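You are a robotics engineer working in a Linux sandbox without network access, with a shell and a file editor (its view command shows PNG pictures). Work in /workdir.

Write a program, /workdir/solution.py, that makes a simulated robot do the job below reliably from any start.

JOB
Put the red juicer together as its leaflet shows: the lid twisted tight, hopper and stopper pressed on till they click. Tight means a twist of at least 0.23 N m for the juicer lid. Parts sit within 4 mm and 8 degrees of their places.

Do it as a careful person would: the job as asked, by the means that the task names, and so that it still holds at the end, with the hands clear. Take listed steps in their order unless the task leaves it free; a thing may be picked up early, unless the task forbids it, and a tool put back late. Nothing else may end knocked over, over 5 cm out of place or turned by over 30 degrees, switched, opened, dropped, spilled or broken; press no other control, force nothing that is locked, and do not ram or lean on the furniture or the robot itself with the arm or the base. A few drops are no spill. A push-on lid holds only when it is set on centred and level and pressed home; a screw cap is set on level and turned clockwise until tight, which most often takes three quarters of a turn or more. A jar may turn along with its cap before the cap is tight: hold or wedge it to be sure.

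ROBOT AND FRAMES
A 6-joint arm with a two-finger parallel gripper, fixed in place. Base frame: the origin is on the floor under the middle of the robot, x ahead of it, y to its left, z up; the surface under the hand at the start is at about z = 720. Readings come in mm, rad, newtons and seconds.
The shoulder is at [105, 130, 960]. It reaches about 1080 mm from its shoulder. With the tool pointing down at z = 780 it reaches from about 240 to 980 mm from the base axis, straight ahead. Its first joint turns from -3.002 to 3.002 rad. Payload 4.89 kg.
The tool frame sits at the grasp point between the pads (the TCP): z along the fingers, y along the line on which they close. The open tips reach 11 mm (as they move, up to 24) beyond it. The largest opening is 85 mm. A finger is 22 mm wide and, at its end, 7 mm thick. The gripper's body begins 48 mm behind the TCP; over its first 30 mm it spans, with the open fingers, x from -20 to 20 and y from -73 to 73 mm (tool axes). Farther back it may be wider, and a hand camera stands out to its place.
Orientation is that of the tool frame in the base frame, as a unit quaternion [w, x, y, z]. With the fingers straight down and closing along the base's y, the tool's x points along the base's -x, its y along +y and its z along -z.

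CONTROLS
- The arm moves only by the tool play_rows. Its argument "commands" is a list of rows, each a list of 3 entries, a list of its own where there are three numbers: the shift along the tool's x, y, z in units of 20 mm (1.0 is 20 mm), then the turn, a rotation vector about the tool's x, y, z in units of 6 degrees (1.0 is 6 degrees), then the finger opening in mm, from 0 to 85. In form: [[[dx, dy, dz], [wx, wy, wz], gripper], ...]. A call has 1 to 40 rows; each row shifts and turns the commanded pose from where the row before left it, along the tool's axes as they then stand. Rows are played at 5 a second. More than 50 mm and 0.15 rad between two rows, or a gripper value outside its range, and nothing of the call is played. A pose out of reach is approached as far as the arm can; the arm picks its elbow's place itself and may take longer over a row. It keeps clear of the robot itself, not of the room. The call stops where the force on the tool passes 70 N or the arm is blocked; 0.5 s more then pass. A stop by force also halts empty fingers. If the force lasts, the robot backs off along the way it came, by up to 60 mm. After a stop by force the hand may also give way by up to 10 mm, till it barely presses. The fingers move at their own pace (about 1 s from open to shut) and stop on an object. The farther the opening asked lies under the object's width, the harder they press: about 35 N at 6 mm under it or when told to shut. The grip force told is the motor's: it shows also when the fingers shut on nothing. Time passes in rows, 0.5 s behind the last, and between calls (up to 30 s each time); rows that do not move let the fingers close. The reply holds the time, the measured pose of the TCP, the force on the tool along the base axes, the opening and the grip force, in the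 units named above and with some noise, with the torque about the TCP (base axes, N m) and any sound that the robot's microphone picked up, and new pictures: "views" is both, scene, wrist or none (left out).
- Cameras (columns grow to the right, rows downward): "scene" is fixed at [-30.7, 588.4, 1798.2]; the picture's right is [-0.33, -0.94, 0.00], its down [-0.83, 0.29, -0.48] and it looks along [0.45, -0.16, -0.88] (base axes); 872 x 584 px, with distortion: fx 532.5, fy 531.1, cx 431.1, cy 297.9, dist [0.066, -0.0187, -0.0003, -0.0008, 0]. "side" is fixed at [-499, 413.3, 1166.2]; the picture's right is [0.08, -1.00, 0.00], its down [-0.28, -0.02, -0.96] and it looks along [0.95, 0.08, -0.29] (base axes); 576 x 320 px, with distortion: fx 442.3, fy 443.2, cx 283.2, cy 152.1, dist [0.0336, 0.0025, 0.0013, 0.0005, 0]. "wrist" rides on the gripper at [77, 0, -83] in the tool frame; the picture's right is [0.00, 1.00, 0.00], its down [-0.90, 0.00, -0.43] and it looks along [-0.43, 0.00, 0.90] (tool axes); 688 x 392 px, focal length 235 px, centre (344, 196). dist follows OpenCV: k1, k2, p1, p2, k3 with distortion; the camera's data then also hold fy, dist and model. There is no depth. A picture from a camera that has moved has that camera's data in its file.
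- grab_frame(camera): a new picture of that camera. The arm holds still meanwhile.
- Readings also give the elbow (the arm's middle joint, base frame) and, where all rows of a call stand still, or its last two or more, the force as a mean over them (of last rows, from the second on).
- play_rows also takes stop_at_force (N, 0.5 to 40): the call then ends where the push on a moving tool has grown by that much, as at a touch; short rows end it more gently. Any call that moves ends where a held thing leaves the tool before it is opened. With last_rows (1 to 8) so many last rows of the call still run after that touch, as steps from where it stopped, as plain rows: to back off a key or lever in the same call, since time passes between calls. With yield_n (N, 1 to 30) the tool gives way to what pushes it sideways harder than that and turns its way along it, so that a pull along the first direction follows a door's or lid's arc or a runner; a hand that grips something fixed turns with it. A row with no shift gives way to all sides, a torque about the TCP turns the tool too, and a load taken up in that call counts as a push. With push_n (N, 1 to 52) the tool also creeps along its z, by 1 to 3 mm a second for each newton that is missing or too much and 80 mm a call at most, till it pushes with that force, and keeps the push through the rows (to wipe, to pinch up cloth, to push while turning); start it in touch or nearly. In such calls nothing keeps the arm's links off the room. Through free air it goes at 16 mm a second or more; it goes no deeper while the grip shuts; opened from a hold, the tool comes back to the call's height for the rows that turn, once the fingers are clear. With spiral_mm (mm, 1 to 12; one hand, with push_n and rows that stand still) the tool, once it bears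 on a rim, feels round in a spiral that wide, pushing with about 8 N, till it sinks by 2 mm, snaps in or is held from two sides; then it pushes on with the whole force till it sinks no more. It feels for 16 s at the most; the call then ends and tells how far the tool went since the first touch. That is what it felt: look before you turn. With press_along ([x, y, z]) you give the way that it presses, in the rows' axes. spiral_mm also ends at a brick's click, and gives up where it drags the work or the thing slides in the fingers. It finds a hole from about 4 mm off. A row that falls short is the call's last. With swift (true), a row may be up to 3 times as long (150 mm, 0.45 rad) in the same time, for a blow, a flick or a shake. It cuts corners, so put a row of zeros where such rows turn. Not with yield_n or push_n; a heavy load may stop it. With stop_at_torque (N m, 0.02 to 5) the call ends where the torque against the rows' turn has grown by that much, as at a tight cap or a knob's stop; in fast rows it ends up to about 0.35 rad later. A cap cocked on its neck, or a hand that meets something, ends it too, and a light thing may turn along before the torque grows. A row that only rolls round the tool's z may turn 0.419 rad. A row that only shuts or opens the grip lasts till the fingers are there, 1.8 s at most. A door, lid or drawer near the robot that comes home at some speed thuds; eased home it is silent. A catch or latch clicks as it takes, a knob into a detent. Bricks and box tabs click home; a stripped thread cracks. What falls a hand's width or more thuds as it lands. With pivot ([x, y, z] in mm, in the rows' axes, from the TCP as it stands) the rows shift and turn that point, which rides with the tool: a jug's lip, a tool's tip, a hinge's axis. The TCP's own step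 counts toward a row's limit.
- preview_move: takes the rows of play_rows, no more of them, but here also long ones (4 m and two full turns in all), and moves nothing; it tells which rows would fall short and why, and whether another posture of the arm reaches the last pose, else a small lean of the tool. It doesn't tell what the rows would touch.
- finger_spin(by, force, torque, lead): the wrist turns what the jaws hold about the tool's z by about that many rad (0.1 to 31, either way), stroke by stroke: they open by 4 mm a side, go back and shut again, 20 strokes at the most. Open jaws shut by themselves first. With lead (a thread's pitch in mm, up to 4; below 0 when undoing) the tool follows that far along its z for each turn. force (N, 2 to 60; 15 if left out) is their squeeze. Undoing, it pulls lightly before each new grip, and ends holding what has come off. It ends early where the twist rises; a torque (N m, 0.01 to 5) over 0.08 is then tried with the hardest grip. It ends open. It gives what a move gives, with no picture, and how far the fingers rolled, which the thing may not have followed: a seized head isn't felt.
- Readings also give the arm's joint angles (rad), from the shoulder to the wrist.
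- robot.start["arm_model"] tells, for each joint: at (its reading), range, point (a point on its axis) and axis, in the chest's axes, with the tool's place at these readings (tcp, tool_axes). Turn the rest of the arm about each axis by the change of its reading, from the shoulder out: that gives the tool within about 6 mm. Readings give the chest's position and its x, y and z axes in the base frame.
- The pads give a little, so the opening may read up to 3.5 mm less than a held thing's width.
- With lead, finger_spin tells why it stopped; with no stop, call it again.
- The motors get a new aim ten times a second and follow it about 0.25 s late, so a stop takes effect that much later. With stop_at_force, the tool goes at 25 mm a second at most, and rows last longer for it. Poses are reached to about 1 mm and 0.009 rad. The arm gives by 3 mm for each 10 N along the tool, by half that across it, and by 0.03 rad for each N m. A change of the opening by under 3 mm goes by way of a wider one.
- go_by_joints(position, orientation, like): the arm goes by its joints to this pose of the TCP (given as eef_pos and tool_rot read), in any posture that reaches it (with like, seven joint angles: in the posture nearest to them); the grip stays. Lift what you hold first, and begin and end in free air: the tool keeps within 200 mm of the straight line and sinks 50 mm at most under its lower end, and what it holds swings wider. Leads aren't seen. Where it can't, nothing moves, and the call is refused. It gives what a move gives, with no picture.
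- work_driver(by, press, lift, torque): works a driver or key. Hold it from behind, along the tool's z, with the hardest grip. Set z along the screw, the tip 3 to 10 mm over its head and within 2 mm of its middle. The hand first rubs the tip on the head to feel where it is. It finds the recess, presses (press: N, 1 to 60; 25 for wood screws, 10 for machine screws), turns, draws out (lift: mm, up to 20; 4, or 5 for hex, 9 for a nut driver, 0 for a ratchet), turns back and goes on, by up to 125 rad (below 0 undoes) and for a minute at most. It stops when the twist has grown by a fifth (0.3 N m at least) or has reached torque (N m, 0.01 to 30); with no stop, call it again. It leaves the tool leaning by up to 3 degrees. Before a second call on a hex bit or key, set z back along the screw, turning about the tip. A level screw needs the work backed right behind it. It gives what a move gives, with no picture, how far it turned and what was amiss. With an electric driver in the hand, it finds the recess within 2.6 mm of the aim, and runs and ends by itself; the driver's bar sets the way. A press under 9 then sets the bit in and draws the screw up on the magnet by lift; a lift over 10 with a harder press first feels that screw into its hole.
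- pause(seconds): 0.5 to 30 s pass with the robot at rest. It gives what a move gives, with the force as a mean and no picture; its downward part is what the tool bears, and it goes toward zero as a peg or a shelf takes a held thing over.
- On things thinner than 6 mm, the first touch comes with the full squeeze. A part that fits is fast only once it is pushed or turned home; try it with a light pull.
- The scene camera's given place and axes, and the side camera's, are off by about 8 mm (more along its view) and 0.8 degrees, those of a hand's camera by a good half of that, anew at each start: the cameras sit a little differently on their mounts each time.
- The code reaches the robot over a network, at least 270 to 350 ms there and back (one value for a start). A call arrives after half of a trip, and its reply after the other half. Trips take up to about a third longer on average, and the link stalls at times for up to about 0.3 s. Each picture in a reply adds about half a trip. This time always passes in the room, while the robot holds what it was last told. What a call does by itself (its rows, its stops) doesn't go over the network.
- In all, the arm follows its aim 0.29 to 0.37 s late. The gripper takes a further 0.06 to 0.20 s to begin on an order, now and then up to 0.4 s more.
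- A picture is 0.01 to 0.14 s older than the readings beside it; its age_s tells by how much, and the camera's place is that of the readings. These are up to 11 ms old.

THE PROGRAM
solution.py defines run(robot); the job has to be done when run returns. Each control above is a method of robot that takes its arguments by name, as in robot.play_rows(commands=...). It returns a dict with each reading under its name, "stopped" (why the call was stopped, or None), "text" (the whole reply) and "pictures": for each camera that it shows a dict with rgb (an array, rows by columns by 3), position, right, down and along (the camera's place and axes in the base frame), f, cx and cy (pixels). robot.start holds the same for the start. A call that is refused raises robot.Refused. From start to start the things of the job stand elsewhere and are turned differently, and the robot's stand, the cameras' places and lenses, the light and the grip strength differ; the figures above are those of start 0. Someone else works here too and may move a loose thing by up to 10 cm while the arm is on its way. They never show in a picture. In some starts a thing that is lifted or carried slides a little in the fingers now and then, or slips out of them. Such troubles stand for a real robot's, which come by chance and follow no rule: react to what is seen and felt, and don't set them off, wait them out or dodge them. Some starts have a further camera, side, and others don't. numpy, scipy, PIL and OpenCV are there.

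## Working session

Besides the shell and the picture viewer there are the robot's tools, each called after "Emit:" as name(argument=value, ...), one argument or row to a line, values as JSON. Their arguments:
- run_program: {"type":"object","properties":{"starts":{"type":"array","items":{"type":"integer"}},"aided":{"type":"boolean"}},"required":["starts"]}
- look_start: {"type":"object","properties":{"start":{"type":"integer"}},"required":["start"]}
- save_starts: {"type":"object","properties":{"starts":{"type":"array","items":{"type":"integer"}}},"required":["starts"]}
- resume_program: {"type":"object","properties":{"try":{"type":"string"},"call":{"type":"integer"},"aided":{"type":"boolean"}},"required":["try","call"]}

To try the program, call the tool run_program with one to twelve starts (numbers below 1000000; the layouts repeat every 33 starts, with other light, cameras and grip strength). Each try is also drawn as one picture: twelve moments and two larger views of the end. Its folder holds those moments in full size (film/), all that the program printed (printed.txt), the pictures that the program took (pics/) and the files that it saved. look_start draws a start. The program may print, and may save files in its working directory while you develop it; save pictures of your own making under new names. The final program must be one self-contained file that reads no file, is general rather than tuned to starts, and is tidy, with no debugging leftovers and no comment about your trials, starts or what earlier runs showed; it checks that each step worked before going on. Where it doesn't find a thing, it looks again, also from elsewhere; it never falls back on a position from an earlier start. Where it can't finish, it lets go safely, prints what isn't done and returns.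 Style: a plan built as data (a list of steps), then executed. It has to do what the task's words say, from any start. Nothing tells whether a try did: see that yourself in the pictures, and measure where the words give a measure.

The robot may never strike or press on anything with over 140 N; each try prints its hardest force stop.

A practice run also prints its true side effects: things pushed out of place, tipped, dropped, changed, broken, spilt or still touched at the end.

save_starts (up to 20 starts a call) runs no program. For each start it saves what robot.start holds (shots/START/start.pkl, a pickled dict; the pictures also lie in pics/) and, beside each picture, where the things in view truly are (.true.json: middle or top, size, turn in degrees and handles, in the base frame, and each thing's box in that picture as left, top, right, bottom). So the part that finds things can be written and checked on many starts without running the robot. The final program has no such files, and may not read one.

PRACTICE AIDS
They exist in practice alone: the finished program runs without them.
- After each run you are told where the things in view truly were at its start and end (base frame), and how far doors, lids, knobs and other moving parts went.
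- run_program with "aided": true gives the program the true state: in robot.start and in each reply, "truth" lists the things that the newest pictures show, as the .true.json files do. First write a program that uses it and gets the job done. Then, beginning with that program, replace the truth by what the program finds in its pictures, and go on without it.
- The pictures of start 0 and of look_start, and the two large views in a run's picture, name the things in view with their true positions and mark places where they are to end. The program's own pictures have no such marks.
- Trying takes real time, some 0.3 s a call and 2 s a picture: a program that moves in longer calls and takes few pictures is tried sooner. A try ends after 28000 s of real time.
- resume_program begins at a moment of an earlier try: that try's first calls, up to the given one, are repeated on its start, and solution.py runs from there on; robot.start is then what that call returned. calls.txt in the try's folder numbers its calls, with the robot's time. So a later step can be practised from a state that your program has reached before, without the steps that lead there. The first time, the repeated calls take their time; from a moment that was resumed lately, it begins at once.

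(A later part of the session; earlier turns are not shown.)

```bash
cd /workdir && cat src/d_arm.py src/e_room.py
```

```text
# ---------------------------------------------------------------- the arm

class Kinematics:
    """The six-joint arm in the posture of its start, elbow up."""

    def __init__(self, start):
        model = start["arm_model"]
        points = np.array(model["point"]) + start["chest position"]
        side = np.array(model["axis"][1])
        self.foot = points[0]
        self.offset = (points[5] - self.foot) @ side
        flat = points - np.outer(points @ side, side)
        self.upper, self.fore = length(flat[3] - flat[1]), length(flat[4] - flat[3])
        to_tool = np.array(model["tcp"]) - model["point"][5]
        self.wrist, self.hand = abs(to_tool @ model["axis"][5]), abs(to_tool @ model["axis"][6])
        self.roll_limit = np.degrees(model["range"][6][1])

    def joints(self, positions, pointing):
        """The arm's sideways axis, the axis of its fifth joint, and the places of the wrist's joints."""
        centre = positions - self.hand * pointing
        x, y = (centre - self.foot)[..., 0], (centre - self.foot)[..., 1]
        first = np.arctan2(y, x) - np.arcsin(np.clip(self.offset / np.hypot(x, y), -1, 1))
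        side = np.stack([-np.sin(first), np.cos(first), 0 * first], -1)
        fifth = unit(np.cross(side, pointing))
        return side, fifth, centre, centre + self.wrist * fifth

    def roll(self, tools):
        """The last joint's angle in degrees; at 0 the camera is on the robot's side."""
        fifth = self.joints(tools[..., :3, 3], tools[..., :3, 2])[1]
        return np.degrees(np.arctan2(-np.sum(fifth * tools[..., :3, 1], -1), np.sum(fifth * tools[..., :3, 0], -1)))

    def tool(self, position, pointing, roll):
        fifth = self.joints(position, pointing)[1]
        return pose(position, np.c_[fifth, np.cross(pointing, fifth), pointing]) @ turn("z", roll)

    def forearm(self, side, joint):
        """The arm's forward direction, its stretch from shoulder to wrist, and the forearm's slope."""
        ahead = np.cross(side, UP)
        out, up = np.sum((joint - self.foot) * ahead, -1), joint[..., 2] - self.foot[2]
        span = np.hypot(out, up)
        bend = np.arccos(np.clip((span ** 2 + self.fore ** 2 - self.upper ** 2) / (2 * span * self.fore), -1, 1))
        return ahead, out, span, np.arctan2(up, out) - bend

    def margin(self, tools):
        """How far poses are from the arm's limits, roughly in mm; negative beyond them."""
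        pointing = tools[..., :3, 2]
        side, fifth, _, joint = self.joints(tools[..., :3, 3], pointing)
        ahead, out, span, slope = self.forearm(side, joint)
        wrist = np.degrees(np.arctan2(-fifth[..., 2], -np.sum(fifth * ahead, -1)) - slope)
        return np.min([self.upper + self.fore - 9 - span, out - 215,
                       3 * (self.roll_limit - 6 - np.abs(self.roll(tools))),
                       3 * (angle(pointing, side) - 28), 3 * (angle(pointing, -side) - 28),
                       3 * (wrist + 50), 3 * (150 - wrist)], axis=0)

    def balls(self, tools):
        """Centres of balls, about 62 mm in radius, that hold the wrist and the forearm."""
        side, _, centre, joint = self.joints(tools[..., :3, 3], tools[..., :3, 2])
        ahead, _, _, slope = self.forearm(side, joint)
        back = -np.cos(slope)[..., None] * ahead - np.sin(slope)[..., None] * UP
        return np.stack([centre, centre + 40 * tools[..., :3, 2], joint, joint - 65 * side,
                         *(joint - 130 * side + distance * back for distance in (0, 70, 140, 210))], -2)

    def between(self, start, end, step=40.0, degrees=8.0):
        """Poses from one to another, the last joint turning the way that its range allows."""
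        rolls = self.roll(start), self.roll(end)
        turned = angle(start[:3, 2], end[:3, 2]) + abs(rolls[1] - rolls[0])
        count = int(max(length(end[:3, 3] - start[:3, 3]) / step, turned / degrees)) + 1
        tilt = cv2.Rodrigues(swing(start[:3, 2], end[:3, 2]))[0].ravel()
        return [self.tool(start[:3, 3] + t * (end[:3, 3] - start[:3, 3]), spin(t * tilt) @ start[:3, 2],
                          rolls[0] + t * (rolls[1] - rolls[0])) for t in np.arange(1, count + 1) / count]


class Arm:
    """Moves the tool through poses and keeps the newest readings."""

    def __init__(self, robot):
        self.robot, self.kinematics = robot, Kinematics(robot.start)
        self.mount = pose(LENS, LENS_AXES)
        self.opening, self.clicked = 85.0, False
        self.note(robot.start)
        self.aim = self.tool.copy()

    def note(self, reply):
        self.reply = reply
        self.clicked |= "snap" in reply["text"] or "click" in reply["text"]
        w, x, y, z = reply["tool_rot"]
        self.tool = pose(reply["eef_pos"], Rotation.from_quat([x, y, z, w]).as_matrix())
        self.width, self.stopped = reply["gripper_width"], reply["stopped"]
        picture = reply["pictures"].get("wrist")
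        self.view = picture and View(picture, reply["eef_pos"], self.width, self.mount)
        if picture:
            self.tool = self.view.tool

    def rows(self, poses):
        rows, last = [], self.aim
        for target in poses:
            step = inverse(last) @ target
            rotation = Rotation.from_matrix(step[:3, :3]).as_rotvec(degrees=True)
            count = int(max(length(step[:3, 3]) / 48, length(rotation) / 8.4)) + 1
            for index in range(count):
                way = step[:3, 3] @ spin(np.radians(rotation) * index / count)
                rows.append([(way / count / 20).tolist(), (rotation / count / 6).tolist(), float(self.opening)])
            last = target
        return rows

    def follow(self, poses, look=False, **options):
        """Pass through the poses; gives False if the arm was stopped on the way."""
        rows = self.rows([*poses, poses[-1]] if look else poses)
        for first in range(0, len(rows), 40):
            views = "wrist" if look and first + 40 >= len(rows) else "none"
            self.note(self.robot.play_rows(commands=rows[first:first + 40], views=views, **options))
            if self.stopped:
                self.aim = self.tool.copy()
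                return False
        self.aim = poses[-1].copy()
        if length(self.tool[:3, 3] - self.aim[:3, 3]) > 4 or options.get("push_n"):
            self.aim = self.tool.copy()
        return True

    def look(self):
        self.follow([self.aim], look=True)
        return self.view

    def toward(self, target):
        """The aim that takes the measured pose to the target."""
        return target @ inverse(self.tool) @ self.aim

    def settle(self, target, point, within=0.5):
        """Go to a pose nearby, and correct till a point of the tool frame lies where it should, seen from above."""
        for attempt in range(5):
            error = carry(self.tool, point) - carry(target, point)
            if length(error[:2]) < within * (1 + 0.15 * attempt) and abs(error[2]) < 2:
                break
            aim = self.toward(target)
            if not self.follow([aim, aim], stop_at_force=6):
                break

    def set_fingers(self, opening, rows=2):
        self.opening = float(np.clip(opening, 0, 85))
        self.follow([self.aim] * rows)

    def push(self, way, force, **options):
        """Bear on something, along a direction of the base frame."""
        self.follow([self.aim] * 8, push_n=force, press_along=(way @ self.aim[:3, :3]).tolist(), **options)

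    def twist(self, torque):
        """Screw on what stands between the fingers; gives the angle turned and whether the torque was reached."""
        self.note(self.robot.finger_spin(by=8, force=30, torque=torque, lead=3))
        self.aim, self.opening = self.tool.copy(), self.width
        return self.reply.get("fingers rolled", 0), "torque" in (self.stopped or "")


# ---------------------------------------------------------------- what stands where

class Room:
    """The table, the things on it, and the leaflet and wall behind the juicer."""

    def __init__(self):
        self.board = 720.0 + BOARD
        self.places = {}

    def others(self, name, within=330.0):
        """Shapes and poses of the known things that stand near this one."""
        here = self.places[name][:3, 3]
        return [(SHAPES[other], place) for other, place in self.places.items()
                if other != name and length(place[:2, 3] - here[:2]) < within]

    def clearance(self, points, skip=(), floor=None, enough=40.0):
        """The distance of each point from the nearest obstacle, up to `enough`."""
        gaps = np.minimum(points[..., 2] - (self.board if floor is None else floor), enough)
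        if "base" in self.places:
            along, behind, up = np.moveaxis(carry(inverse(self.places["base"]), points), -1, 0)
            leaflet = np.max([0.89 * (170 + 0.5 * up - behind), along + 90, up - 275], axis=0)
            gaps = np.minimum(gaps, np.minimum(leaflet, 330 - behind))
        for name, place in self.places.items():
            shape = SHAPES[name]
            if name not in skip:
                near = length(points - carry(place, shape.middle)) < shape.reach + enough
                if near.any():
                    gaps[near] = np.minimum(gaps[near], shape.distance(carry(inverse(place), points[near])))
        return gaps


def spread_out(tools, points):
    """Points of the tool frame as they lie at each of several tool poses."""
    return points @ np.swapaxes(tools[:, :3, :3], 1, 2) + tools[:, None, :3, 3]


class Pilot:
    """Takes the hand, and what it carries, about the room without touching anything."""

    def __init__(self, arm, room):
        self.arm, self.room, self.kinematics = arm, room, arm.kinematics
        self.load = np.zeros((0, 3))

    def room_for(self, tools, body, **options):
        """The least gap between the room and the hand or wrist at each tool pose."""
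        hand = self.room.clearance(spread_out(tools, body), **options).min(axis=1)
        wrist = self.room.clearance(self.kinematics.balls(tools), enough=110).min(axis=1) - 62
        return np.minimum(hand, wrist)

    def raised(self, tool, height):
        """The pose lifted to a height, and drawn in as far as the arm needs for that."""
        position, roll = tool[:3, 3].copy(), self.kinematics.roll(tool)
        position[2] = max(position[2], height)
        for _ in range(30):
            lifted = self.kinematics.tool(position, tool[:3, 2], roll)
            if self.kinematics.margin(lifted) > 0 or length(position[:2]) < 600:
                break
            position[:2] -= 10 * unit(position[:2])
        return lifted

    def route(self, start, end):
        """The lowest clear way between two poses."""
        body = np.vstack([hand_skin(self.arm.opening)[::2], self.load[::2]])
        ends = self.room_for(np.array([start, end]), body)
        best, most = None, -np.inf
        lowest = min(start[2, 3], end[2, 3])
        for height in [0, *np.arange(lowest + 30, self.room.board + 520, 35)]:
            corners = [start, self.raised(start, height), self.raised(end, height), end] if height else [start, end]
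            poses = [p for a, b in zip(corners, corners[1:]) if not np.allclose(a, b, atol=0.01)
                     for p in self.kinematics.between(a, b)] or [end]
            tools = np.array(poses)
            tools = np.concatenate([tools, (tools + np.array([start, *poses[:-1]])) / 2])
            gaps = self.room_for(tools, body)
            reached = self.kinematics.margin(tools).min() > min(self.kinematics.margin(start), 0) - 5
            if reached and gaps.min() > min(2, ends.min() - 2):
                wanted = [gap - 2 + 0.3 * length(tools[:, :2, 3] - tool[:2, 3])
                          for gap, tool in zip(ends, (start, end))]
                spare = np.min(gaps - np.minimum(np.minimum(*wanted), 28))
                if spare > most:
                    best, most = poses, spare
                if spare >= 0:
                    break
        if best is None:
            raise Trouble("there is no clear way for the hand")
        return best

    def travel(self, target, look=False):
        if not self.arm.follow(self.route(self.arm.aim, target), look=look):
            raise Trouble(f"the arm was stopped on its way ({self.arm.stopped})")
        return self.arm.view

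    def viewpoint(self, point, distance, wanted=None, unlike=(), above=0.0, shows=None):
        """A pose to see a point from, with the hand at least so far `above` the board.

        The camera looks along `wanted` if it can, from elsewhere than in the views `unlike`, and
        past whatever might hide the thing that it `shows`.
        """
        outward = unit(np.append(point[:2] - self.kinematics.foot[:2], 0))
        tools = np.array([self.kinematics.tool(point, np.sin(lean) * outward - np.cos(lean) * UP, roll)
                          for lean in np.radians([-20, -10, 0, 12, 24, 36, 48]) for roll in range(-150, 151, 15)])
        cameras = tools @ self.arm.mount
        tools[:, :3, 3] += point - distance * cameras[:, :3, 2] - cameras[:, :3, 3]
        tools[:, 2, 3] = np.maximum(tools[:, 2, 3], self.room.board + above)
        tools = tools[self.kinematics.margin(tools) > 6]
        cameras = tools @ self.arm.mount
        sights = cameras[:, :3, 2]
        costs = 0.06 * np.abs(self.kinematics.roll(tools) - self.kinematics.roll(self.arm.aim))
        costs += 0.15 * angle(tools[:, :3, 2], -UP)
        costs += 0.8 * np.maximum(angle(sights, -UP) - 28, 0) if wanted is None else angle(sights, wanted)
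        for view in unlike:
            costs += 1.5 * np.maximum(38 - angle(sights, point - view.camera[:3, 3]), 0)
        if shows:
            top = carry(self.room.places[shows], SHAPES[shows].edges[::8, :3])
            top = top[top[:, 2] >= np.median(top[:, 2]) - 1]
            rays = top[:, None] + np.linspace(0.03, 1, 24)[:, None] * (cameras[:, None, None, :3, 3] - top[:, None])
            blocked = self.room.clearance(rays, skip=(shows,), floor=-np.inf, enough=3).min(axis=-1) < 2
            costs += 60 * blocked.mean(axis=1)
        body = np.vstack([hand_skin(self.arm.opening)[::2], self.load[::2]])
        for index in np.argsort(costs):
            if self.room_for(tools[index][None], body)[0] > 22:
                return tools[index]
        if distance > 400:
            raise Trouble("a place can't be looked at")
        return self.viewpoint(point, distance + 40, wanted, unlike, above, shows)

    def look_at(self, point, distance, wanted=None, **options):
        return self.travel(self.viewpoint(np.array(point, float), distance, wanted, **options), look=True)
```

```bash
cd /workdir && cat src/f_grips.py src/g_eyes.py
```

```text
# ---------------------------------------------------------------- grips

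@dataclass
class Grip:
    """A way to hold a part, which can be repeated every `every` degrees round the part's axis."""

    frame: np.ndarray   # the tool's pose on the part
    width: float        # of the part between the pads
    opening: float      # of the fingers as they come
    release: float      # and as they go
    cost: float
    every: int = 15


def grips(point, width, bite, pitches=(0, 15, 30, 45, 60, 75, 90), facing=np.eye(4), play=9.0, release=10.0,
          cost=0.0, every=15):
    """Grips with the pads `bite` mm past a point. They close along y and point down, or are turned by `facing`."""
    level = shift(*point) @ facing @ turn("y", 180)
    flips = (0, 180) if point[0] or point[1] else (0,)
    return [Grip(level @ turn("y", pitch) @ turn("z", flip) @ shift(z=bite - tip_reach(width)), width,
                 width + 2 * play, width + release, cost + 0.12 * abs(pitch), every)
            for pitch in sorted({*pitches, *(-p for p in pitches)}) for flip in flips]


def box_grips(height, bite, wall):
    """Grips across a box of 84 by 58 mm, and pinches of its short and long walls."""
    return (grips((0, 0, height), 58, bite, play=10, every=180)
            + grips((42 - wall / 2, 0, height), wall, bite, facing=turn("z", 90), cost=4, every=180)
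            + grips((0, 29 - wall / 2, height), wall, bite, cost=4, every=180))


APPROACH = 48.0  # from how far back the fingers come
GRIPS = {
    "pulp cup": box_grips(77, 11, 2.5),
    "juice jug": box_grips(77, 11, 2.5),
    "froth sieve": box_grips(19, 5, 7.5),
    "bowl": grips((0, 57.5, 57), 4, 11),
    "hub seal": grips((0, 0, 9), 37.4, 3.5, (0, 8, 20, 40, 60), play=7, release=2.6),
    "wiper frame": grips((0, 50.9, 49), 6, 3.5),
    "strainer": grips((0, 47.5, 69), 13.5, 4.5),
    "auger": grips((0, 0, 60), 26, 7, (0, 10)) + grips((0, 0, 62), 26, 5, (20, 30, 45, 60, 75), cost=1),
    "lid": grips((0, 0, 70), 46, 12),
    "hopper": grips((0, 43, 38), 4, 9, (0, 20, 40, 60), facing=turn("x", -45)),
    "pusher": grips((0, 0, 76), 26, 10),
    "stopper": grips((0, 0, 19), 18.6, 5, (0, 12, 24, 36, 48, 60, 75), play=7, release=8),
}


@dataclass
class Seat:
    """Where a part is to go."""

    frame: np.ndarray
    entry: float = 0.0   # how far above that it first meets what takes it
    drop: float = 0.0    # how far above that the fingers have to let go
    repeats: int = 0     # every how many degrees the part may be turned there; 0 if at will


class Chooser:
    """Chooses the grip that suits both where a part lies and where it goes."""

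    def __init__(self, room, kinematics):
        self.room, self.kinematics = room, kinematics

    def costs(self, tools, hand, name, floor, rise):
        """What speaks against each tool pose and the way to it; infinite where it can't be taken."""
        costs = np.full(len(tools), np.inf)
        backed = tools @ shift(z=-APPROACH)
        margin = np.min([self.kinematics.margin(poses) for poses in (tools, backed, shift(z=rise) @ tools)], axis=0)
        usable = (margin > 0) & (spread_out(tools, hand)[..., 2].min(axis=1) > floor)
        if usable.any():
            poses = np.concatenate([tools[usable], (tools + backed)[usable] / 2, backed[usable]])
            gaps = self.room.clearance(spread_out(poses, hand), skip=(name,), floor=-np.inf, enough=16).min(axis=1)
            arm = self.room.clearance(self.kinematics.balls(poses), enough=90).min(axis=1) - 64
            gap = np.minimum(gaps, arm).reshape(3, -1).min(axis=0)
            costs[usable] = np.where(gap > 0.8, 24 / np.maximum(gap, 1.5) - 1.5, np.inf)
        roll = np.abs(self.kinematics.roll(tools))
        return costs + 0.2 * np.maximum(35 - margin, 0) + 0.01 * roll + 0.03 * angle(tools[:, :3, 2], -UP)

    def placings(self, name, grip, frames, seat):
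        """For each of the tool's poses on a part, the cost of setting it down so, and the drop that this needs."""
        hand = np.vstack([hand_skin(grip.width), hand_skin(grip.release)])
        costs, drops = np.full(len(frames), np.inf), np.zeros(len(frames))
        for drop in seat.drop + np.array([0, 2, 4, 6, 9, 12, 16, 21, 26, 32]):
            left = np.isinf(costs)
            if not left.any() or drop > max(seat.entry - 2, seat.drop):
                break
            tools = shift(z=drop) @ seat.frame @ frames[left]
            costs[left] = 0.5 * self.costs(tools, hand, name, self.room.board + 1, seat.entry + 16 - drop) + 0.4 * drop
            drops[left] = drop
        return costs, drops

    def turned(self, name, grip, on_part, seat):
        """The seat, turned and with a drop to suit the way that a part is held; None if there is none."""
        yaws = np.arange(0, 360, seat.repeats or 15)
        spins = np.array([inverse(seat.frame) @ about(seat.frame, yaw) for yaw in yaws])
        costs, drops = self.placings(name, grip, spins @ on_part, seat)
        best = np.argmin(costs + 0.01 * np.minimum(yaws, 360 - yaws))
        if np.isfinite(costs[best]):
            return costs[best], replace(seat, frame=seat.frame @ spins[best], drop=drops[best])
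        return np.inf, None

    def choose(self, name, seat, avoid=()):
        """The best grip, the tool's pose on the part, and the seat to suit; None if there is none."""
        shape, place = SHAPES[name], self.room.places[name]
        floor = carry(place, shape.skin)[:, 2].min() - 1
        free = not seat.repeats and angle(seat.frame[:3, 2], UP) < 5
        best, lowest = None, np.inf
        for grip in sorted(GRIPS[name], key=lambda grip: grip.cost):
            if grip.cost >= lowest:
                break
            frames = np.array([turn("z", yaw) @ grip.frame for yaw in range(0, 360, grip.every)])
            picks = grip.cost + self.costs(place @ frames, hand_skin(grip.opening), name, floor, 40)
            for tool in avoid:
                picks += 8 * (np.abs(place @ frames - tool)[:, :3, :3].max(axis=(1, 2)) < 0.4)
            for index in np.argsort(picks)[:1 if free else None]:
                if picks[index] < lowest:
                    cost, suited = self.turned(name, grip, frames[index], seat)
                    if picks[index] + cost < lowest:
                        best, lowest = (grip, frames[index], suited), picks[index] + cost
        return best


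# ---------------------------------------------------------------- looking

SURE = 0.36  # the likeness from which a thing counts as seen


def levelled(shape, frame):
    """The pose stood exactly upright, about the shape's middle."""
    middle = carry(frame, shape.middle)
    return pose(middle, swing(frame[:3, 2], UP) @ frame[:3, :3]) @ shift(*-shape.middle)


class Eyes:
    """Keeps the room's list of what stands where true, with the hand camera."""

    def __init__(self, pilot):
        self.pilot, self.arm, self.room = pilot, pilot.arm, pilot.room

    def find_base(self):
        """Find the juicer's base, and measure on it how the camera sits on the hand."""
        shape, views = SHAPES["base"], [self.arm.view]
        for azimuth, distance in ((20, 560), (45, 600), (-10, 560), (30, 700), (65, 560), (-35, 560), (5, 700)):
            position = carry(turn("z", azimuth), (distance, 0, self.room.board + 400))
            views.append(self.pilot.travel(self.pilot.kinematics.tool(position, -UP, 0), look=True))
            sweep = Sweep(views, shift(560, 200, self.room.board), (420, 680))
            frame, score = search(shape, sweep, rests=[np.eye(4)], start=12)
            if score > 0.25 and len(views) > 2 and self.calibrate(levelled(shape, frame)):
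                return
        raise Trouble("the juicer's base is nowhere to be seen")

    def calibrate(self, frame):
        shape, level = SHAPES["base"], (30, 30, 10, 0.01, 0.01, 10)
        self.room.places["base"] = frame
        outward = unit(np.append(frame[:2, 3], 0))
        across = np.cross(UP, outward)
        sights = [(0.15, -0.5, 270), (0.05, 0, 330), (0.8, 0, 250), (0.15, 0.5, 270), (-0.4, 0.3, 240)]
        views = [self.pilot.look_at(carry(frame, (0, 0, 90)), distance, out * outward + side * across - UP)
                 for out, side, distance in sights]
        frame = max((frame, frame @ turn("z", 180)),
                    key=lambda turned: colour_share(shape, turned, ("print", LABELS), views))
        frame, score = fit(shape, frame, views, start=14, slack=level, calibrate=True)
        if score < 0.45:
            self.arm.mount[:] = pose(LENS, LENS_AXES)
            del self.room.places["base"]
            return False
        self.room.places["base"], self.room.board = frame, frame[2, 3]
        return True

    def known(self, but=None):
        return [(SHAPES[name], place) for name, place in self.room.places.items() if name != but]

    def survey(self, names, distance=320, columns=4, rows=2):
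        """Look over the whole table for the things named, then closely at each one in doubt."""
        base, views = self.room.places["base"], []
        for row, behind in enumerate(np.linspace(-170, 110, rows)):
            for along in np.linspace(-430, 430, columns)[::(-1) ** row]:
                views.append(self.pilot.look_at(carry(base, (along, behind, 0)), distance, -UP, above=230))
        sweep = Sweep(views, base @ shift(0, -40, -BOARD / 2), (630, 340))
        doubtful = {}
        for name in names:
            frame, score = search(SHAPES[name], sweep, self.known())
            if score > 0.45:
                self.room.places[name] = frame
            else:
                doubtful[name] = score
        for name in sorted(doubtful, key=doubtful.get, reverse=True):
            wrong = []
            for _ in range(3):
                frame, _ = search(SHAPES[name], sweep, self.known() + wrong, count=5)
                if frame is None or self.search_round(name, carry(frame, SHAPES[name].middle), 200):
                    break
                wrong.append((SHAPES["stopper"], frame))

    def search_round(self, name, point, distance, views=None):
        """Search for a thing round a point, in the given views or in new ones; gives whether it was found."""
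        if views is None:
            views = [self.pilot.look_at(point, distance, above=130)]
            views.append(self.pilot.look_at(point, distance, unlike=views, above=130))
        sweep = Sweep(views, shift(*point[:2], self.room.board - BOARD / 2), (0.85 * distance, 0.85 * distance))
        frame, score = search(SHAPES[name], sweep, self.known(but=name))
        if score > SURE:
            self.room.places[name] = frame
        return score > SURE

    def measure(self, name, views, start=6.0):
        """Fit a thing anew to these views; gives its likeness. It counts as upright unless they show otherwise."""
        shape, others = SHAPES[name], self.room.others(name)
        frame, score = fit(shape, self.room.places[name], views, others, start)
        if angle(frame[:3, 2], UP) < 14:
            level, level_score = fit(shape, levelled(shape, frame), views, others, 2, (9, 9, 9, 0.02, 0.02, 9))
            frame = level if level_score > 0.94 * score else frame
        score = likeness(shape, frame, views, others)
        if score > SURE:
            self.room.places[name] = frame
        return score

    def inspect(self, name):
        """Two close views of the place where a thing is thought to be."""
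        shape = SHAPES[name]
        middle, self.arm.opening = carry(self.room.places[name], shape.middle), 85.0
        first = self.pilot.look_at(middle, 130 + shape.reach, shows=name)
        return [first, self.pilot.look_at(middle, 130 + shape.reach, unlike=[first], shows=name)]

    def locate(self, name):
        """Find a thing where it was last seen, near there or anywhere; gives close views of it."""
        surveys = [(320, 4, 2), (250, 6, 3)]
        for _ in range(6):
            if name in self.room.places:
                views = self.inspect(name)
                if self.measure(name, views) > SURE:
                    return views
                point = carry(self.room.places.pop(name), SHAPES[name].middle)
                if self.search_round(name, point, 180, views) or self.search_round(name, point, 300):
                    continue
            if not surveys:
                break
            self.survey([name], *surveys.pop(0))
        raise Trouble(f"the {name} is nowhere to be seen")
```

```bash
cd /workdir && cat src/h_job.py dbg.py build.py lg.sh
```

```text
# ---------------------------------------------------------------- handling parts

class Hand:
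    """Picks parts up, carries them and sets them down."""

    def __init__(self, eyes, chooser):
        self.eyes, self.chooser = eyes, chooser
        self.pilot, self.arm, self.room = eyes.pilot, eyes.arm, eyes.room
        self.name = self.grip = self.held = None   # what is held, how, and its pose in the tool frame
        self.failed = []                           # tool poses at which a grip has failed

    def pick(self, name, grip, on_part, views):
        arm, shape = self.arm, SHAPES[name]
        arm.opening = grip.opening
        view = self.pilot.travel(self.room.places[name] @ on_part @ shift(z=-APPROACH), look=True)
        self.eyes.measure(name, [*views, view], start=2)
        self.expect(name, view)
        target = self.room.places[name] @ on_part
        if arm.follow([arm.toward(target @ shift(z=-9))], stop_at_force=6):
            arm.follow([arm.toward(target)], look=True, stop_at_force=6)
        self.expect(name, arm.view or arm.look())
        if length(arm.tool[:3, 3] - target[:3, 3]) > 4:
            self.failed.append(target)
            raise Trouble(f"the fingers met something on their way to the {name}")
        arm.set_fingers(0, 4)
        if abs(arm.width - grip.width) > 3.2:
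            self.failed.append(target)
            arm.set_fingers(grip.opening, 3)
            raise Trouble(f"the fingers missed the {name}")
        self.name, self.grip = name, grip
        self.held = inverse(arm.tool) @ self.room.places.pop(name)
        self.usual = 0.0
        arm.follow([shift(z=10) @ arm.aim, shift(z=35) @ arm.aim], look=True)
        self.remeasure()

    def expect(self, name, view):
        shape, others = SHAPES[name], self.room.others(name)
        place = self.room.places[name]
        if fit(shape, place, [view], others, 2, (0.3,) * 6)[1] < 0.22:
            raise Trouble(f"the {name} is no longer where it was")

    def holds(self):
        return self.name is not None and self.arm.width > max(self.grip.width - 5, 1.5)

    def remeasure(self):
        """Measure how the part sits in the fingers, where it may have slid."""
        if not self.holds():
            raise Trouble(f"the {self.name} has slipped out")
        shape, tool, views = SHAPES[self.name], self.arm.tool, [self.arm.view]
        others = [(other, place) for other, place in self.eyes.known() if length(place[:2, 3] - tool[:2, 3]) < 200]
        frame, score = fit(shape, tool @ self.held, views, others, 3, (3, 1.5, 3, 2, 3, 2), tool[:3, :3])
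        if score < max(0.85 * self.usual, 0.4):
            pads = tool @ shift(z=tip_reach(self.arm.width) - 8)
            for sunk in (0, 6, 12):
                for swung in (-24, -12, 0, 12, 24):
                    guess = shift(z=-sunk) @ pads @ turn("y", swung) @ inverse(pads) @ tool @ self.held
                    slid, slid_score = fit(shape, guess, views, others, 6, (6, 2, 6, 4, 8, 3), tool[:3, :3])
                    if slid_score > score + 0.03:
                        frame, score = slid, slid_score
        self.usual = max(self.usual, score)
        self.held = inverse(tool) @ frame
        self.pilot.load = carry(self.held, shape.skin)

    def height(self, seat):
        return (self.arm.tool @ self.held)[2, 3] - seat.frame[2, 3]

    def over(self, seat, height):
        return shift(z=height) @ seat.frame @ inverse(self.held)

    def bring(self, seat):
        """Carry the part over its seat; gives the seat as it suits the way the part is then held."""
        for _ in range(4):
            before = self.held
            suited = self.chooser.turned(self.name, self.grip, inverse(self.held), seat)[1]
            if suited is None:
                break
            self.pilot.travel(self.over(suited, seat.entry + 16), look=True)
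            self.remeasure()
            if length(carry(before, SHAPES[self.name].skin) - self.pilot.load).max() < 4:
                return suited
            seat = replace(seat, frame=suited.frame)
        raise Trouble(f"the {self.name} sits badly in the fingers")

    def lower(self, seat):
        """Set the part into its seat by touch; where it bears on a rim, feel round for the way in."""
        arm = self.arm
        for _ in range(3):
            arm.settle(self.over(seat, seat.entry + 3), self.held[:3, 3])
            end = seat.drop - (4 if seat.drop < 3 else 1)
            free = arm.follow([arm.toward(self.over(seat, end))], look=True, stop_at_force=5)
            self.remeasure()
            if self.height(seat) > seat.drop + 3.5 and not free:
                arm.push(-UP, 10, spiral_mm=4)
                arm.look()
                self.remeasure()
            if self.height(seat) < seat.drop + 3.5:
                if free and seat.drop:
                    arm.settle(self.over(seat, end), self.held[:3, 3], within=1.0)
                return
            arm.follow([shift(z=seat.entry + 8 - self.height(seat)) @ arm.aim], look=True)
            self.remeasure()
        raise Trouble(f"the {self.name} does not go into its place")

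    def let_go(self):
        self.room.places[self.name] = self.arm.tool @ self.held
        self.arm.set_fingers(self.grip.release, 3)
        self.forget()
        self.withdraw()

    def forget(self):
        self.name, self.pilot.load = None, np.zeros((0, 3))

    def withdraw(self):
        """Draw the empty fingers back till they can open wide."""
        arm, hand = self.arm, hand_skin(85)
        poses = [arm.aim @ shift(z=-distance) for distance in range(15, 100, 15)]
        poses = [tool for tool in poses if self.pilot.kinematics.margin(tool) > -5] or poses[:1]
        gaps = self.room.clearance(spread_out(np.array(poses), hand), enough=10).min(axis=1)
        arm.follow([poses[np.argmax(gaps + 0.01 * (np.arange(len(poses)) > 1))]], stop_at_force=12)
        arm.opening = 85.0


# ---------------------------------------------------------------- the job

TWIST = 0.35  # N m; the lid has to take 0.23


@dataclass
class Step:
    part: str
    onto: str
    at: tuple          # where the part's foot ends, in the frame of what takes it
    entry: float       # how far above that the two first meet
    drop: float = 0.0  # how far above that the fingers let go at the least
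    finish: str = ""


PLAN = [
    Step("pulp cup", "base", (-POCKET, 0, 10), entry=4),
    Step("juice jug", "base", (POCKET, 0, 10), entry=4),
    Step("froth sieve", "juice jug", (0, 0, 76), entry=13),
    Step("bowl", "base", (0, 0, 135), entry=40),
    Step("hub seal", "bowl", (0, 0, 5), entry=11, drop=8),
    Step("wiper frame", "bowl", (0, 0, 4.5), entry=64, drop=18),
    Step("strainer", "bowl", (0, 0, 5), entry=63),
    Step("auger", "bowl", (0, 0, 16), entry=64),
    Step("lid", "bowl", (0, 0, 57), entry=12, finish="twist"),
    Step("hopper", "lid", (0, 0, 71.5), entry=14, finish="press"),
    Step("pusher", "hopper", (0, 0, -31), entry=50),
    Step("stopper", "bowl", (SPOUT_HOLE, 0, 10.5), entry=8, finish="press"),
]


class Fitter:
    """Carries out the steps of the plan."""

    def __init__(self, robot):
        self.arm, self.room = Arm(robot), Room()
        self.pilot = Pilot(self.arm, self.room)
        self.eyes, self.chooser = Eyes(self.pilot), Chooser(self.room, self.arm.kinematics)
        self.hand = Hand(self.eyes, self.chooser)

    def seat(self, step):
        onto = levelled(SHAPES[step.onto], self.room.places[step.onto])
        return Seat(onto @ shift(*step.at), step.entry, step.drop, SHAPES[step.part].repeats)

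    def prepare(self):
        """Find everything, and bring forward the parts that the growing juicer would shut in."""
        self.eyes.find_base()
        self.eyes.survey([name for name in SHAPES if name != "base"])
        for step in PLAN:
            if step.part not in self.room.places:
                self.eyes.locate(step.part)
        now, shut_in = dict(self.room.places), []
        for step in PLAN:
            seat = self.seat(step)
            if self.room.places[step.part][:2, 3] @ unit(now["base"][:2, 3]) > length(now["base"][:2, 3]) - 100:
                shut_in += [] if self.chooser.choose(step.part, seat) else [step.part]
            self.room.places[step.part] = seat.frame
        self.room.places = now
        for name in shut_in:
            self.persist(lambda: self.set_aside(name, self.eyes.locate(name)))

    def spare_seats(self, name):
        """Free places on the board before the juicer, with the part upright or else on its side."""
        shape, base = SHAPES[name], self.room.places["base"]
        spots = np.array([carry(base, (along, -195 + shape.radius + behind, 0))
                          for along in range(-400, 401, 20) for behind in (5, 25, 45, 65)])
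        gaps = self.room.clearance(spots + 12 * UP, skip=(name,), floor=-np.inf, enough=shape.radius + 80)
        worth = gaps - 0.1 * np.abs(length(spots[:, :2]) - 620)
        chosen = []
        for index in np.argsort(-worth):
            if gaps[index] > shape.radius + 15 and all(length(spots[index] - spot) > 90 for spot in chosen):
                chosen.append(spots[index])
        upside_down = angle(self.room.places[name][:3, 2], UP) > 115 if name in self.room.places else False
        for rest in shape.rests()[:-1 if upside_down else 1]:
            for spot in chosen[:3]:
                yield Seat(shift(*spot) @ shift(*-carry(rest, shape.middle)[:2]) @ rest, entry=2)

    def set_aside(self, name, views):
        """Stand a part where it can be gripped better."""
        for seat in self.spare_seats(name):
            if choice := self.chooser.choose(name, seat, self.hand.failed):
                return self.move(name, choice, views, seat)
        raise Trouble(f"the {name} can't be gripped where it lies")

    def move(self, name, choice, views, seat):
        grip, on_part, suited = choice
        self.hand.pick(name, grip, on_part, views)
        self.hand.lower(self.hand.bring(replace(seat, frame=suited.frame)))
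        self.hand.let_go()

    def sits(self, step):
        """Whether the part, as last measured, lies in its seat."""
        shape, seat = SHAPES[step.part], self.seat(step)
        error = inverse(seat.frame) @ self.room.places[step.part]
        off = carry(error, shape.middle) - shape.middle
        turned = (heading(error[:3, 0]) + shape.repeats / 2) % shape.repeats - shape.repeats / 2 if shape.repeats else 0
        return length(off[:2]) < 3.6 and abs(off[2]) < 3.5 and angle(error[:3, 2], UP) < 5 and abs(turned) < 6

    def carry_out(self, step):
        name = step.part
        views = self.eyes.locate(name)
        if not self.sits(step):
            if name == "stopper":
                self.aim_at_spout()
            for _ in range(2):
                if choice := self.chooser.choose(name, self.seat(step), self.hand.failed):
                    break
                self.set_aside(name, views)
                views = self.eyes.locate(name)
            if not choice:
                raise Trouble(f"no grip on the {name} suits its place")
            self.arm.clicked = False
            self.move(name, choice, views, self.seat(step))
            self.room.places[name] = self.nearest_seat(step)
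            self.eyes.locate(name)
        if step.finish == "press" and not self.arm.clicked:
            self.press(step)
        if not self.sits(step):
            raise Trouble(f"the {name} does not sit in its place")
        if step.finish == "twist":
            self.twist(step)

    def nearest_seat(self, step):
        """The seat's pose, turned as the part was when it was let go."""
        frame = self.seat(step).frame
        return about(frame, heading(self.room.places[step.part][:3, 0]) - heading(frame[:3, 0]))

    def aim_at_spout(self):
        """Measure anew how the bowl is turned, which the lid's twist may have changed."""
        shape, bowl = SHAPES["bowl"], self.room.places["bowl"]
        hole = carry(bowl, (SPOUT_HOLE, 0, 18))
        views = [self.pilot.look_at(hole, 150, -bowl[:3, :3] @ (0.5, side, 1)) for side in (-0.3, 0.3)]
        spout = replace(shape, edges=shape.edges[shape.edges[:, 0] > 66], flanks=())
        frame, score = fit(spout, bowl, views, self.room.others("bowl"), 5, (2, 2, 1, 0.02, 0.02, 2))
        if score > 0.25:
            self.room.places["bowl"] = frame

    def twist(self, step):
        arm, lid = self.arm, self.room.places[step.part]
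        arm.opening = 64.0
        tool = arm.kinematics.tool(carry(lid, (0, 0, 58 + tip_reach(46))), -UP, -60)
        self.pilot.travel(tool @ shift(z=-APPROACH))
        arm.follow([arm.toward(tool @ shift(z=-5))], stop_at_force=6)
        arm.settle(tool, (0, 0, 0), within=0.7)
        tight = any(arm.twist(TWIST)[1] for _ in range(3)) and arm.twist(TWIST)[1]
        self.hand.withdraw()
        self.eyes.locate(step.part)
        if not (tight and self.sits(step)):
            raise Trouble(f"the {step.part} is not tight")

    def press(self, step):
        """Press on a part from above, ever harder, till it clicks."""
        arm, shape, place = self.arm, SHAPES[step.part], self.room.places[step.part]
        if length(place[:2, 3] - self.seat(step).frame[:2, 3]) > 4 or angle(place[:3, 2], UP) > 8:
            return
        wide = shape.radius > 40
        arm.opening = 85.0 if wide else 0.0
        top = carry(place, (0, 0, shape.height))
        leans = [0] if wide else [12, 24, 36]
        tools = np.array([shift(*top) @ turn("z", yaw) @ turn("y", 180 + lean) @ shift(z=-tip_reach(arm.opening))
                          for lean in leans for yaw in range(0, 360, 15)])
        costs = self.chooser.costs(shift(z=2) @ tools, hand_skin(arm.opening), step.part, self.room.board, 25)
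        if np.isinf(costs.min()):
            raise Trouble(f"the {step.part} can't be reached for pressing")
        self.pilot.travel(shift(z=25) @ tools[costs.argmin()])
        arm.follow([arm.toward(shift(z=-4) @ tools[costs.argmin()])], stop_at_force=4)
        for force in (12, 20, 30):
            if not arm.clicked:
                arm.push(-UP, force)
        arm.follow([shift(z=30) @ arm.aim])
        self.hand.withdraw()
        self.eyes.locate(step.part)

    def recover(self):
        """Get the hand empty and clear after a mishap."""
        hand = self.hand
        if hand.holds():
            self.arm.follow([shift(z=10) @ self.arm.aim], look=True)
            hand.remeasure()
            for seat in self.spare_seats(hand.name):
                if self.chooser.turned(hand.name, hand.grip, inverse(hand.held), seat)[1]:
                    hand.lower(hand.bring(seat))
                    return hand.let_go()
            raise Trouble(f"there is no place to put the {hand.name} down")
        if hand.name:
            name, below = hand.name, (self.arm.tool @ hand.held)[:3, 3] * (1, 1, 0) + self.room.board * UP
            hand.forget()
            hand.withdraw()
            self.eyes.search_round(name, below, 320)
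        else:
            hand.withdraw()

    def persist(self, action, tries=5):
        """Do something, and after a mishap tidy up and do it again."""
        for left in range(tries - 1, -1, -1):
            try:
                return action()
            except Trouble as trouble:
                print(trouble)
                for _ in range(3):
                    try:
                        self.recover()
                        break
                    except Trouble as further:
                        print(further)
                if not left or self.hand.name:
                    raise

    def retire(self):
        """Take the hand up and away from the juicer."""
        self.pilot.travel(self.arm.kinematics.tool(np.array([450, 0, self.room.board + 380]), -UP, 0))


def run(robot):
    fitter, left = Fitter(robot), list(PLAN)
    try:
        fitter.prepare()
        while left:
            fitter.persist(lambda: fitter.carry_out(left[0]))
            left.pop(0)
    except Trouble:
        print("Not done:", ", ".join(step.part for step in left))
    else:
        print("The juicer is put together.")
    fitter.retire()
import pickle,time,os,traceback,builtins
LOG=open('log.txt','w');SHOTS=[];VIEWS={};SPY=[None]
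def log(*a): builtins.print(*a,file=LOG,flush=True)
def print(*a): log('!!!',*a);builtins.print(f'#{SPY[0].n}',*a)
def desc(T): return 'None' if T is None else f"{T[0,3]:.1f},{T[1,3]:.1f},{T[2,3]:.1f} y{heading(T[:3,0]):.0f} t{angle(T[:3,2],UP):.1f}"
def rel(A,B):
    D=inverse(A)@B;return f"{np.round(D[:3,3],1).tolist()} r{np.round(Rotation.from_matrix(D[:3,:3]).as_rotvec(degrees=True),1).tolist()}".replace(' ','')
class Spy:
    def __init__(s,robot): s.r=robot;s.start=robot.start;s.n=0
    def __getattr__(s,k):
        def f(**a):
            r=getattr(s.r,k)(**a);s.n+=1
            extra=[l.split('; the comm')[0].replace('the force on the tool changed by as much as was asked','FORCE') for l in r['text'].split('\n') if l.split(':')[0] not in ('t','eef_pos','tool_rot','wrist_force','torque','gripper_width','grasp_force','joint angles','elbow','chest position','chest axes',"joints allow a turn about the tool's z of",'mean force') and 'pics/' not in l and l.strip()]
            o=' '.join(f'{x[:4]}{y}' for x,y in a.items() if x not in('commands','views','press_along'))
            log(f"  #{s.n} {k[:4]}{len(a.get('commands',[]))}{'P' if r['pictures'] else ''} {o} "+f"{r.get('eef_pos')}F{r.get('wrist_force')}".replace(' ','')+f" w{r.get('gripper_width')}",*extra)
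            return r
        return f
def shot(tag,views,name,frame,room):
    for v in views:
        if id(v) not in VIEWS: VIEWS[id(v)]=(v,)
        SHOTS.append((f'{tag}#{v.n}',v.n,name,frame.copy(),[(k,p.copy()) for k,p in room.places.items() if k!=name]))
def wrap(cls,name,after=None,before=None):
    old=getattr(cls,name)
    def f(self,*a,**k):
        if before: before(self,*a,**k)
        r=old(self,*a,**k)
        if after: after(self,r,*a,**k)
        return r
    setattr(cls,name,f)
ALL={}
def _v(s,r,*a,**k):
    s.n=SPY[0].n;ALL[s.n]=(cv2.imencode('.png',s.rgb)[1],s.tool,s.opening)
wrap(View,'__init__',_v)
def shot(tag,views,name,frame,room):
    for v in views: SHOTS.append((tag,v.n,name,frame.copy(),[(k,p.copy()) for k,p in room.places.items() if k!=name]))
def _m(s,r,name,views,start=6): log('measure',name,desc(s.room.places[name]),round(r,2));shot('m',views[-2 if len(views)==2 else -1:],name,s.room.places[name],s.room)
wrap(Eyes,'measure',_m)
wrap(Eyes,'calibrate',lambda s,r,f:log('calibrate',r,desc(f),desc(s.room.places.get('base')),rel(pose(LENS,LENS_AXES),s.arm.mount)))
wrap(Eyes,'survey',lambda s,r,names,*a:log('survey',a,'; '.join(f'{n} {desc(s.room.places.get(n))}' for n in names)))
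wrap(Eyes,'search_round',lambda s,r,name,p,d,v=None:log('search_round',name,np.round(p),d,r,desc(s.room.places.get(name))))
def _r(s,r): log('inhand',rel(inverse(s.on_part),s.held),'at',desc(s.arm.tool@s.held),round(agreement(SHAPES[s.name],s.arm.tool@s.held,[s.arm.view],s.eyes.known()),2));shot('hand',[s.arm.view],s.name,s.arm.tool@s.held,s.room)
wrap(Hand,'remeasure',_r)
def _p(s,name,grip,on_part,views): s.on_part=on_part;log('pick',name,f'w{grip.width} pitch{angle(on_part[:3,2],-UP):.0f} roll{s.arm.kinematics.roll(s.room.places[name]@on_part):.0f}')
wrap(Hand,'pick',None,_p)
wrap(Hand,'expect',None,lambda s,name,v:shot('exp',[v],name,s.room.places[name],s.room))
wrap(Hand,'lower',lambda s,r,seat:log('lowered',rel(seat.frame,s.arm.tool@s.held)),lambda s,seat:log('lower',desc(seat.frame),'drop',seat.drop))
wrap(Fitter,'carry_out',None,lambda s,st:log('=====',st.part))
wrap(Fitter,'set_aside',None,lambda s,n,v:print('aside',n))
wrap(Fitter,'aim_at_spout',lambda s,r:log('spout',desc(s.room.places['bowl']),heading(s.room.places['bowl'][:3,0])))
def _s(s,r,st):
    S=SHAPES[st.part];e=inverse(s.seat(st).frame)@s.room.places[st.part];o=carry(e,S.middle)-S.middle
    if length(o)<40: log('SITS',st.part,r,np.round(o,1),'tilt',round(float(angle(e[:3,2],UP)),1),'yaw',round(heading(e[:3,0]),1),'click',s.arm.clicked)
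wrap(Fitter,'sits',_s)
FIT=[None]
wrap(Fitter,'__init__',lambda s,r,robot:FIT.__setitem__(0,s))
_run=run
def run(robot):
    SPY[0]=Spy(robot)
    try: _run(SPY[0])
    except BaseException: log(traceback.format_exc());builtins.print('CRASH',traceback.format_exc()[-300:])
    pickle.dump((SHOTS,ALL,FIT[0].arm.mount,FIT[0].room.places),open('shots.pkl','wb'))
import sys,glob
parts=sorted(glob.glob('/workdir/src/*.py'))
s=''.join(open(p).read() for p in parts)
open('/workdir/core.py','w').write(s)
for extra in sys.argv[1:]: s+='\n\n'+open(extra).read()
open('/workdir/solution.py','w').write(s)
#!/bin/bash
# lg.sh run from to
sed -n "/^===== $2/,/^===== $3/p" runs/$1/log.txt | sed -e 's/the force on the tool changed by as much as was asked/FORCE/' -e 's/; the commanded pose.*got//' -e 's/; the commanded pose is now the measured one//' -e "s/{'stop_at_force': /{/" -e 's/\([0-9]\.[0-9][0-9]\)[0-9]\{4,\}/\1/g' | cut -c1-${W:-330}
```

```bash
cd /workdir && cat dev.py shots.py fake.py t3.py && python3 build.py dbg.py && python3 -c "import solution"
```

```text
from core import *
import pickle
def overlay(view,shape,frame,others=(),size=400,half=None,label=''):
    e=view.edges(shape,frame,others)
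    c=view.project(carry(frame,shape.middle)[None])[0]
    d=length(view.camera[:3,3]-carry(frame,shape.middle))
    half=half or max(22,1.25*shape.reach/d*235); k=size/2/half
    M=np.array([[k,0,size/2-k*c[0]],[0,k,size/2-k*c[1]]])
    im=cv2.warpAffine(view.rgb[...,::-1],M,(size,size),flags=cv2.INTER_CUBIC); im=(255*(im/255)**.75).astype(np.uint8)
    if len(e)>4:
        w=view.match(e,frame,.9)[3]
        for p,x in zip(view.project(carry(frame,e[:,:3])),w):
            q=M@[*p,1]; cv2.circle(im,(int(q[0]*8),int(q[1]*8)),9,(0,255,0) if x>.35 else (255,0,255),-1,cv2.LINE_AA,3)
    cv2.putText(im,label,(2,14),0,.5,(0,0,0),3);cv2.putText(im,label,(2,14),0,.5,(0,255,255),1)
    return im
def sheet(ims,n,path='/workdir/v/a.png'):
    ims=list(ims)
    while len(ims)%n: ims.append(ims[0]*0)
    cv2.imwrite(path,np.vstack([np.hstack(ims[i:i+n]) for i in range(0,len(ims),n)]))
def desc(T): return f"{T[0,3]:.1f},{T[1,3]:.1f},{T[2,3]:.1f} y{heading(T[:3,0]):.1f} t{angle(T[:3,2],UP):.1f}"
from dev import *
import sys
S,mount=pickle.load(open(f'runs/{sys.argv[1]}/shots.pkl','rb'));ims=[]
for tag,rgb,tool,op,name,F,others in S:
    if any(k==name or k==f'{name}:{tag}' for k in sys.argv[2].split(',')):
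        A=tool[:3,:3]@LENS_AXES
        v=View(dict(rgb=rgb,right=A[:,0],down=A[:,1],along=A[:,2],f=235.2,cx=344,cy=196),tool[:3,3],op,mount)
        ims.append(overlay(v,SHAPES[name],F,[(SHAPES[k],p) for k,p in others],size=int(sys.argv[3]),label=f'{name} {tag}'))
sheet(ims,int(sys.argv[4]))
"""kinematic stand-in, to catch slips of the pen before a real try"""
import numpy as np,pickle,json,sys
from scipy.spatial.transform import Rotation as Rot
import tr
class Fake:
    def __init__(s,k):
        s.start=pickle.load(open(f'/workdir/shots/{k}/start.pkl','rb'));s.start['truth']=list(tr.truth(k).values());s.n=0
        q=s.start['tool_rot'];s.R=Rot.from_quat([*q[1:],q[0]]).as_matrix();s.p=np.array(s.start['eef_pos'])
    def finger_spin(s,**k): return s.play_rows([[[0,0,0],[0,0,0],50]])
    def play_rows(s,commands,views='none',**k):
        assert 1<=len(commands)<=40
        for d,w,g in commands:
            assert np.linalg.norm(d)*20<=50 and np.radians(np.linalg.norm(w)*6)<=.15
            s.p=s.p+s.R@np.array(d)*20;s.R=s.R@Rot.from_rotvec(np.radians(w)*6).as_matrix();s.n+=1
        q=Rot.from_matrix(s.R).as_quat();r=dict(s.start,eef_pos=s.p.tolist(),tool_rot=[q[3],*q[:3]],pictures={})
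        if views=='wrist':
            A=s.R@np.array([[0, -0.9028, -0.4301], [1, 0, 0], [0, -0.4301, 0.9028]])
            p=s.start['pictures']['wrist']
            r['pictures']={'wrist':dict(p,rgb=p['rgb']*0,right=A[:,0],down=A[:,1],along=A[:,2])}
        return r
if __name__=='__main__':
    import solution,time
    for k in map(int,sys.argv[1:]):
        f=Fake(k);t=time.time();solution.run(f);print(k,f.n,round(time.time()-t,1))
from d7 import *
import time,sys
res=pickle.load(open('fit7.pkl','rb'))
class R: start=pickle.load(open('shots/0/start.pkl','rb'))
for s in map(int,sys.argv[1:]):
    f=Fitter(R);room=f.room;room.places=dict(res[s][1]);K=f.arm.kinematics;out=''
    D,truth,m=load(s,res[s][0])
    if 'pusher' not in room.places:
        c=truth['pusher']['centre'];room.places['pusher']=search(SHAPES['pusher'],Sweep(D['pusher'],shift(c[0],c[1],724),(100,100)))[0]
    for st in PLAN:
        n=st.part;t=time.time();seat=f.seat(st);c=f.chooser.choose(n,seat)
        if c:
            g,o,su=c;p=angle(o[:3,2],-UP)
            if p>1 and n!='hopper' or time.time()-t>3 or su.drop>st.drop+3: out+=f" {n[:6]}:p{p:.0f},d{su.drop},{time.time()-t:.0f}s"
        else:
            a=[1 for x in f.spare_seats(n) if f.chooser.choose(n,x)]
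            out+=f' {n}:NONE({len(a)}){time.time()-t:.0f}s'
        room.places[n]=seat.frame
    print(s,out)
```

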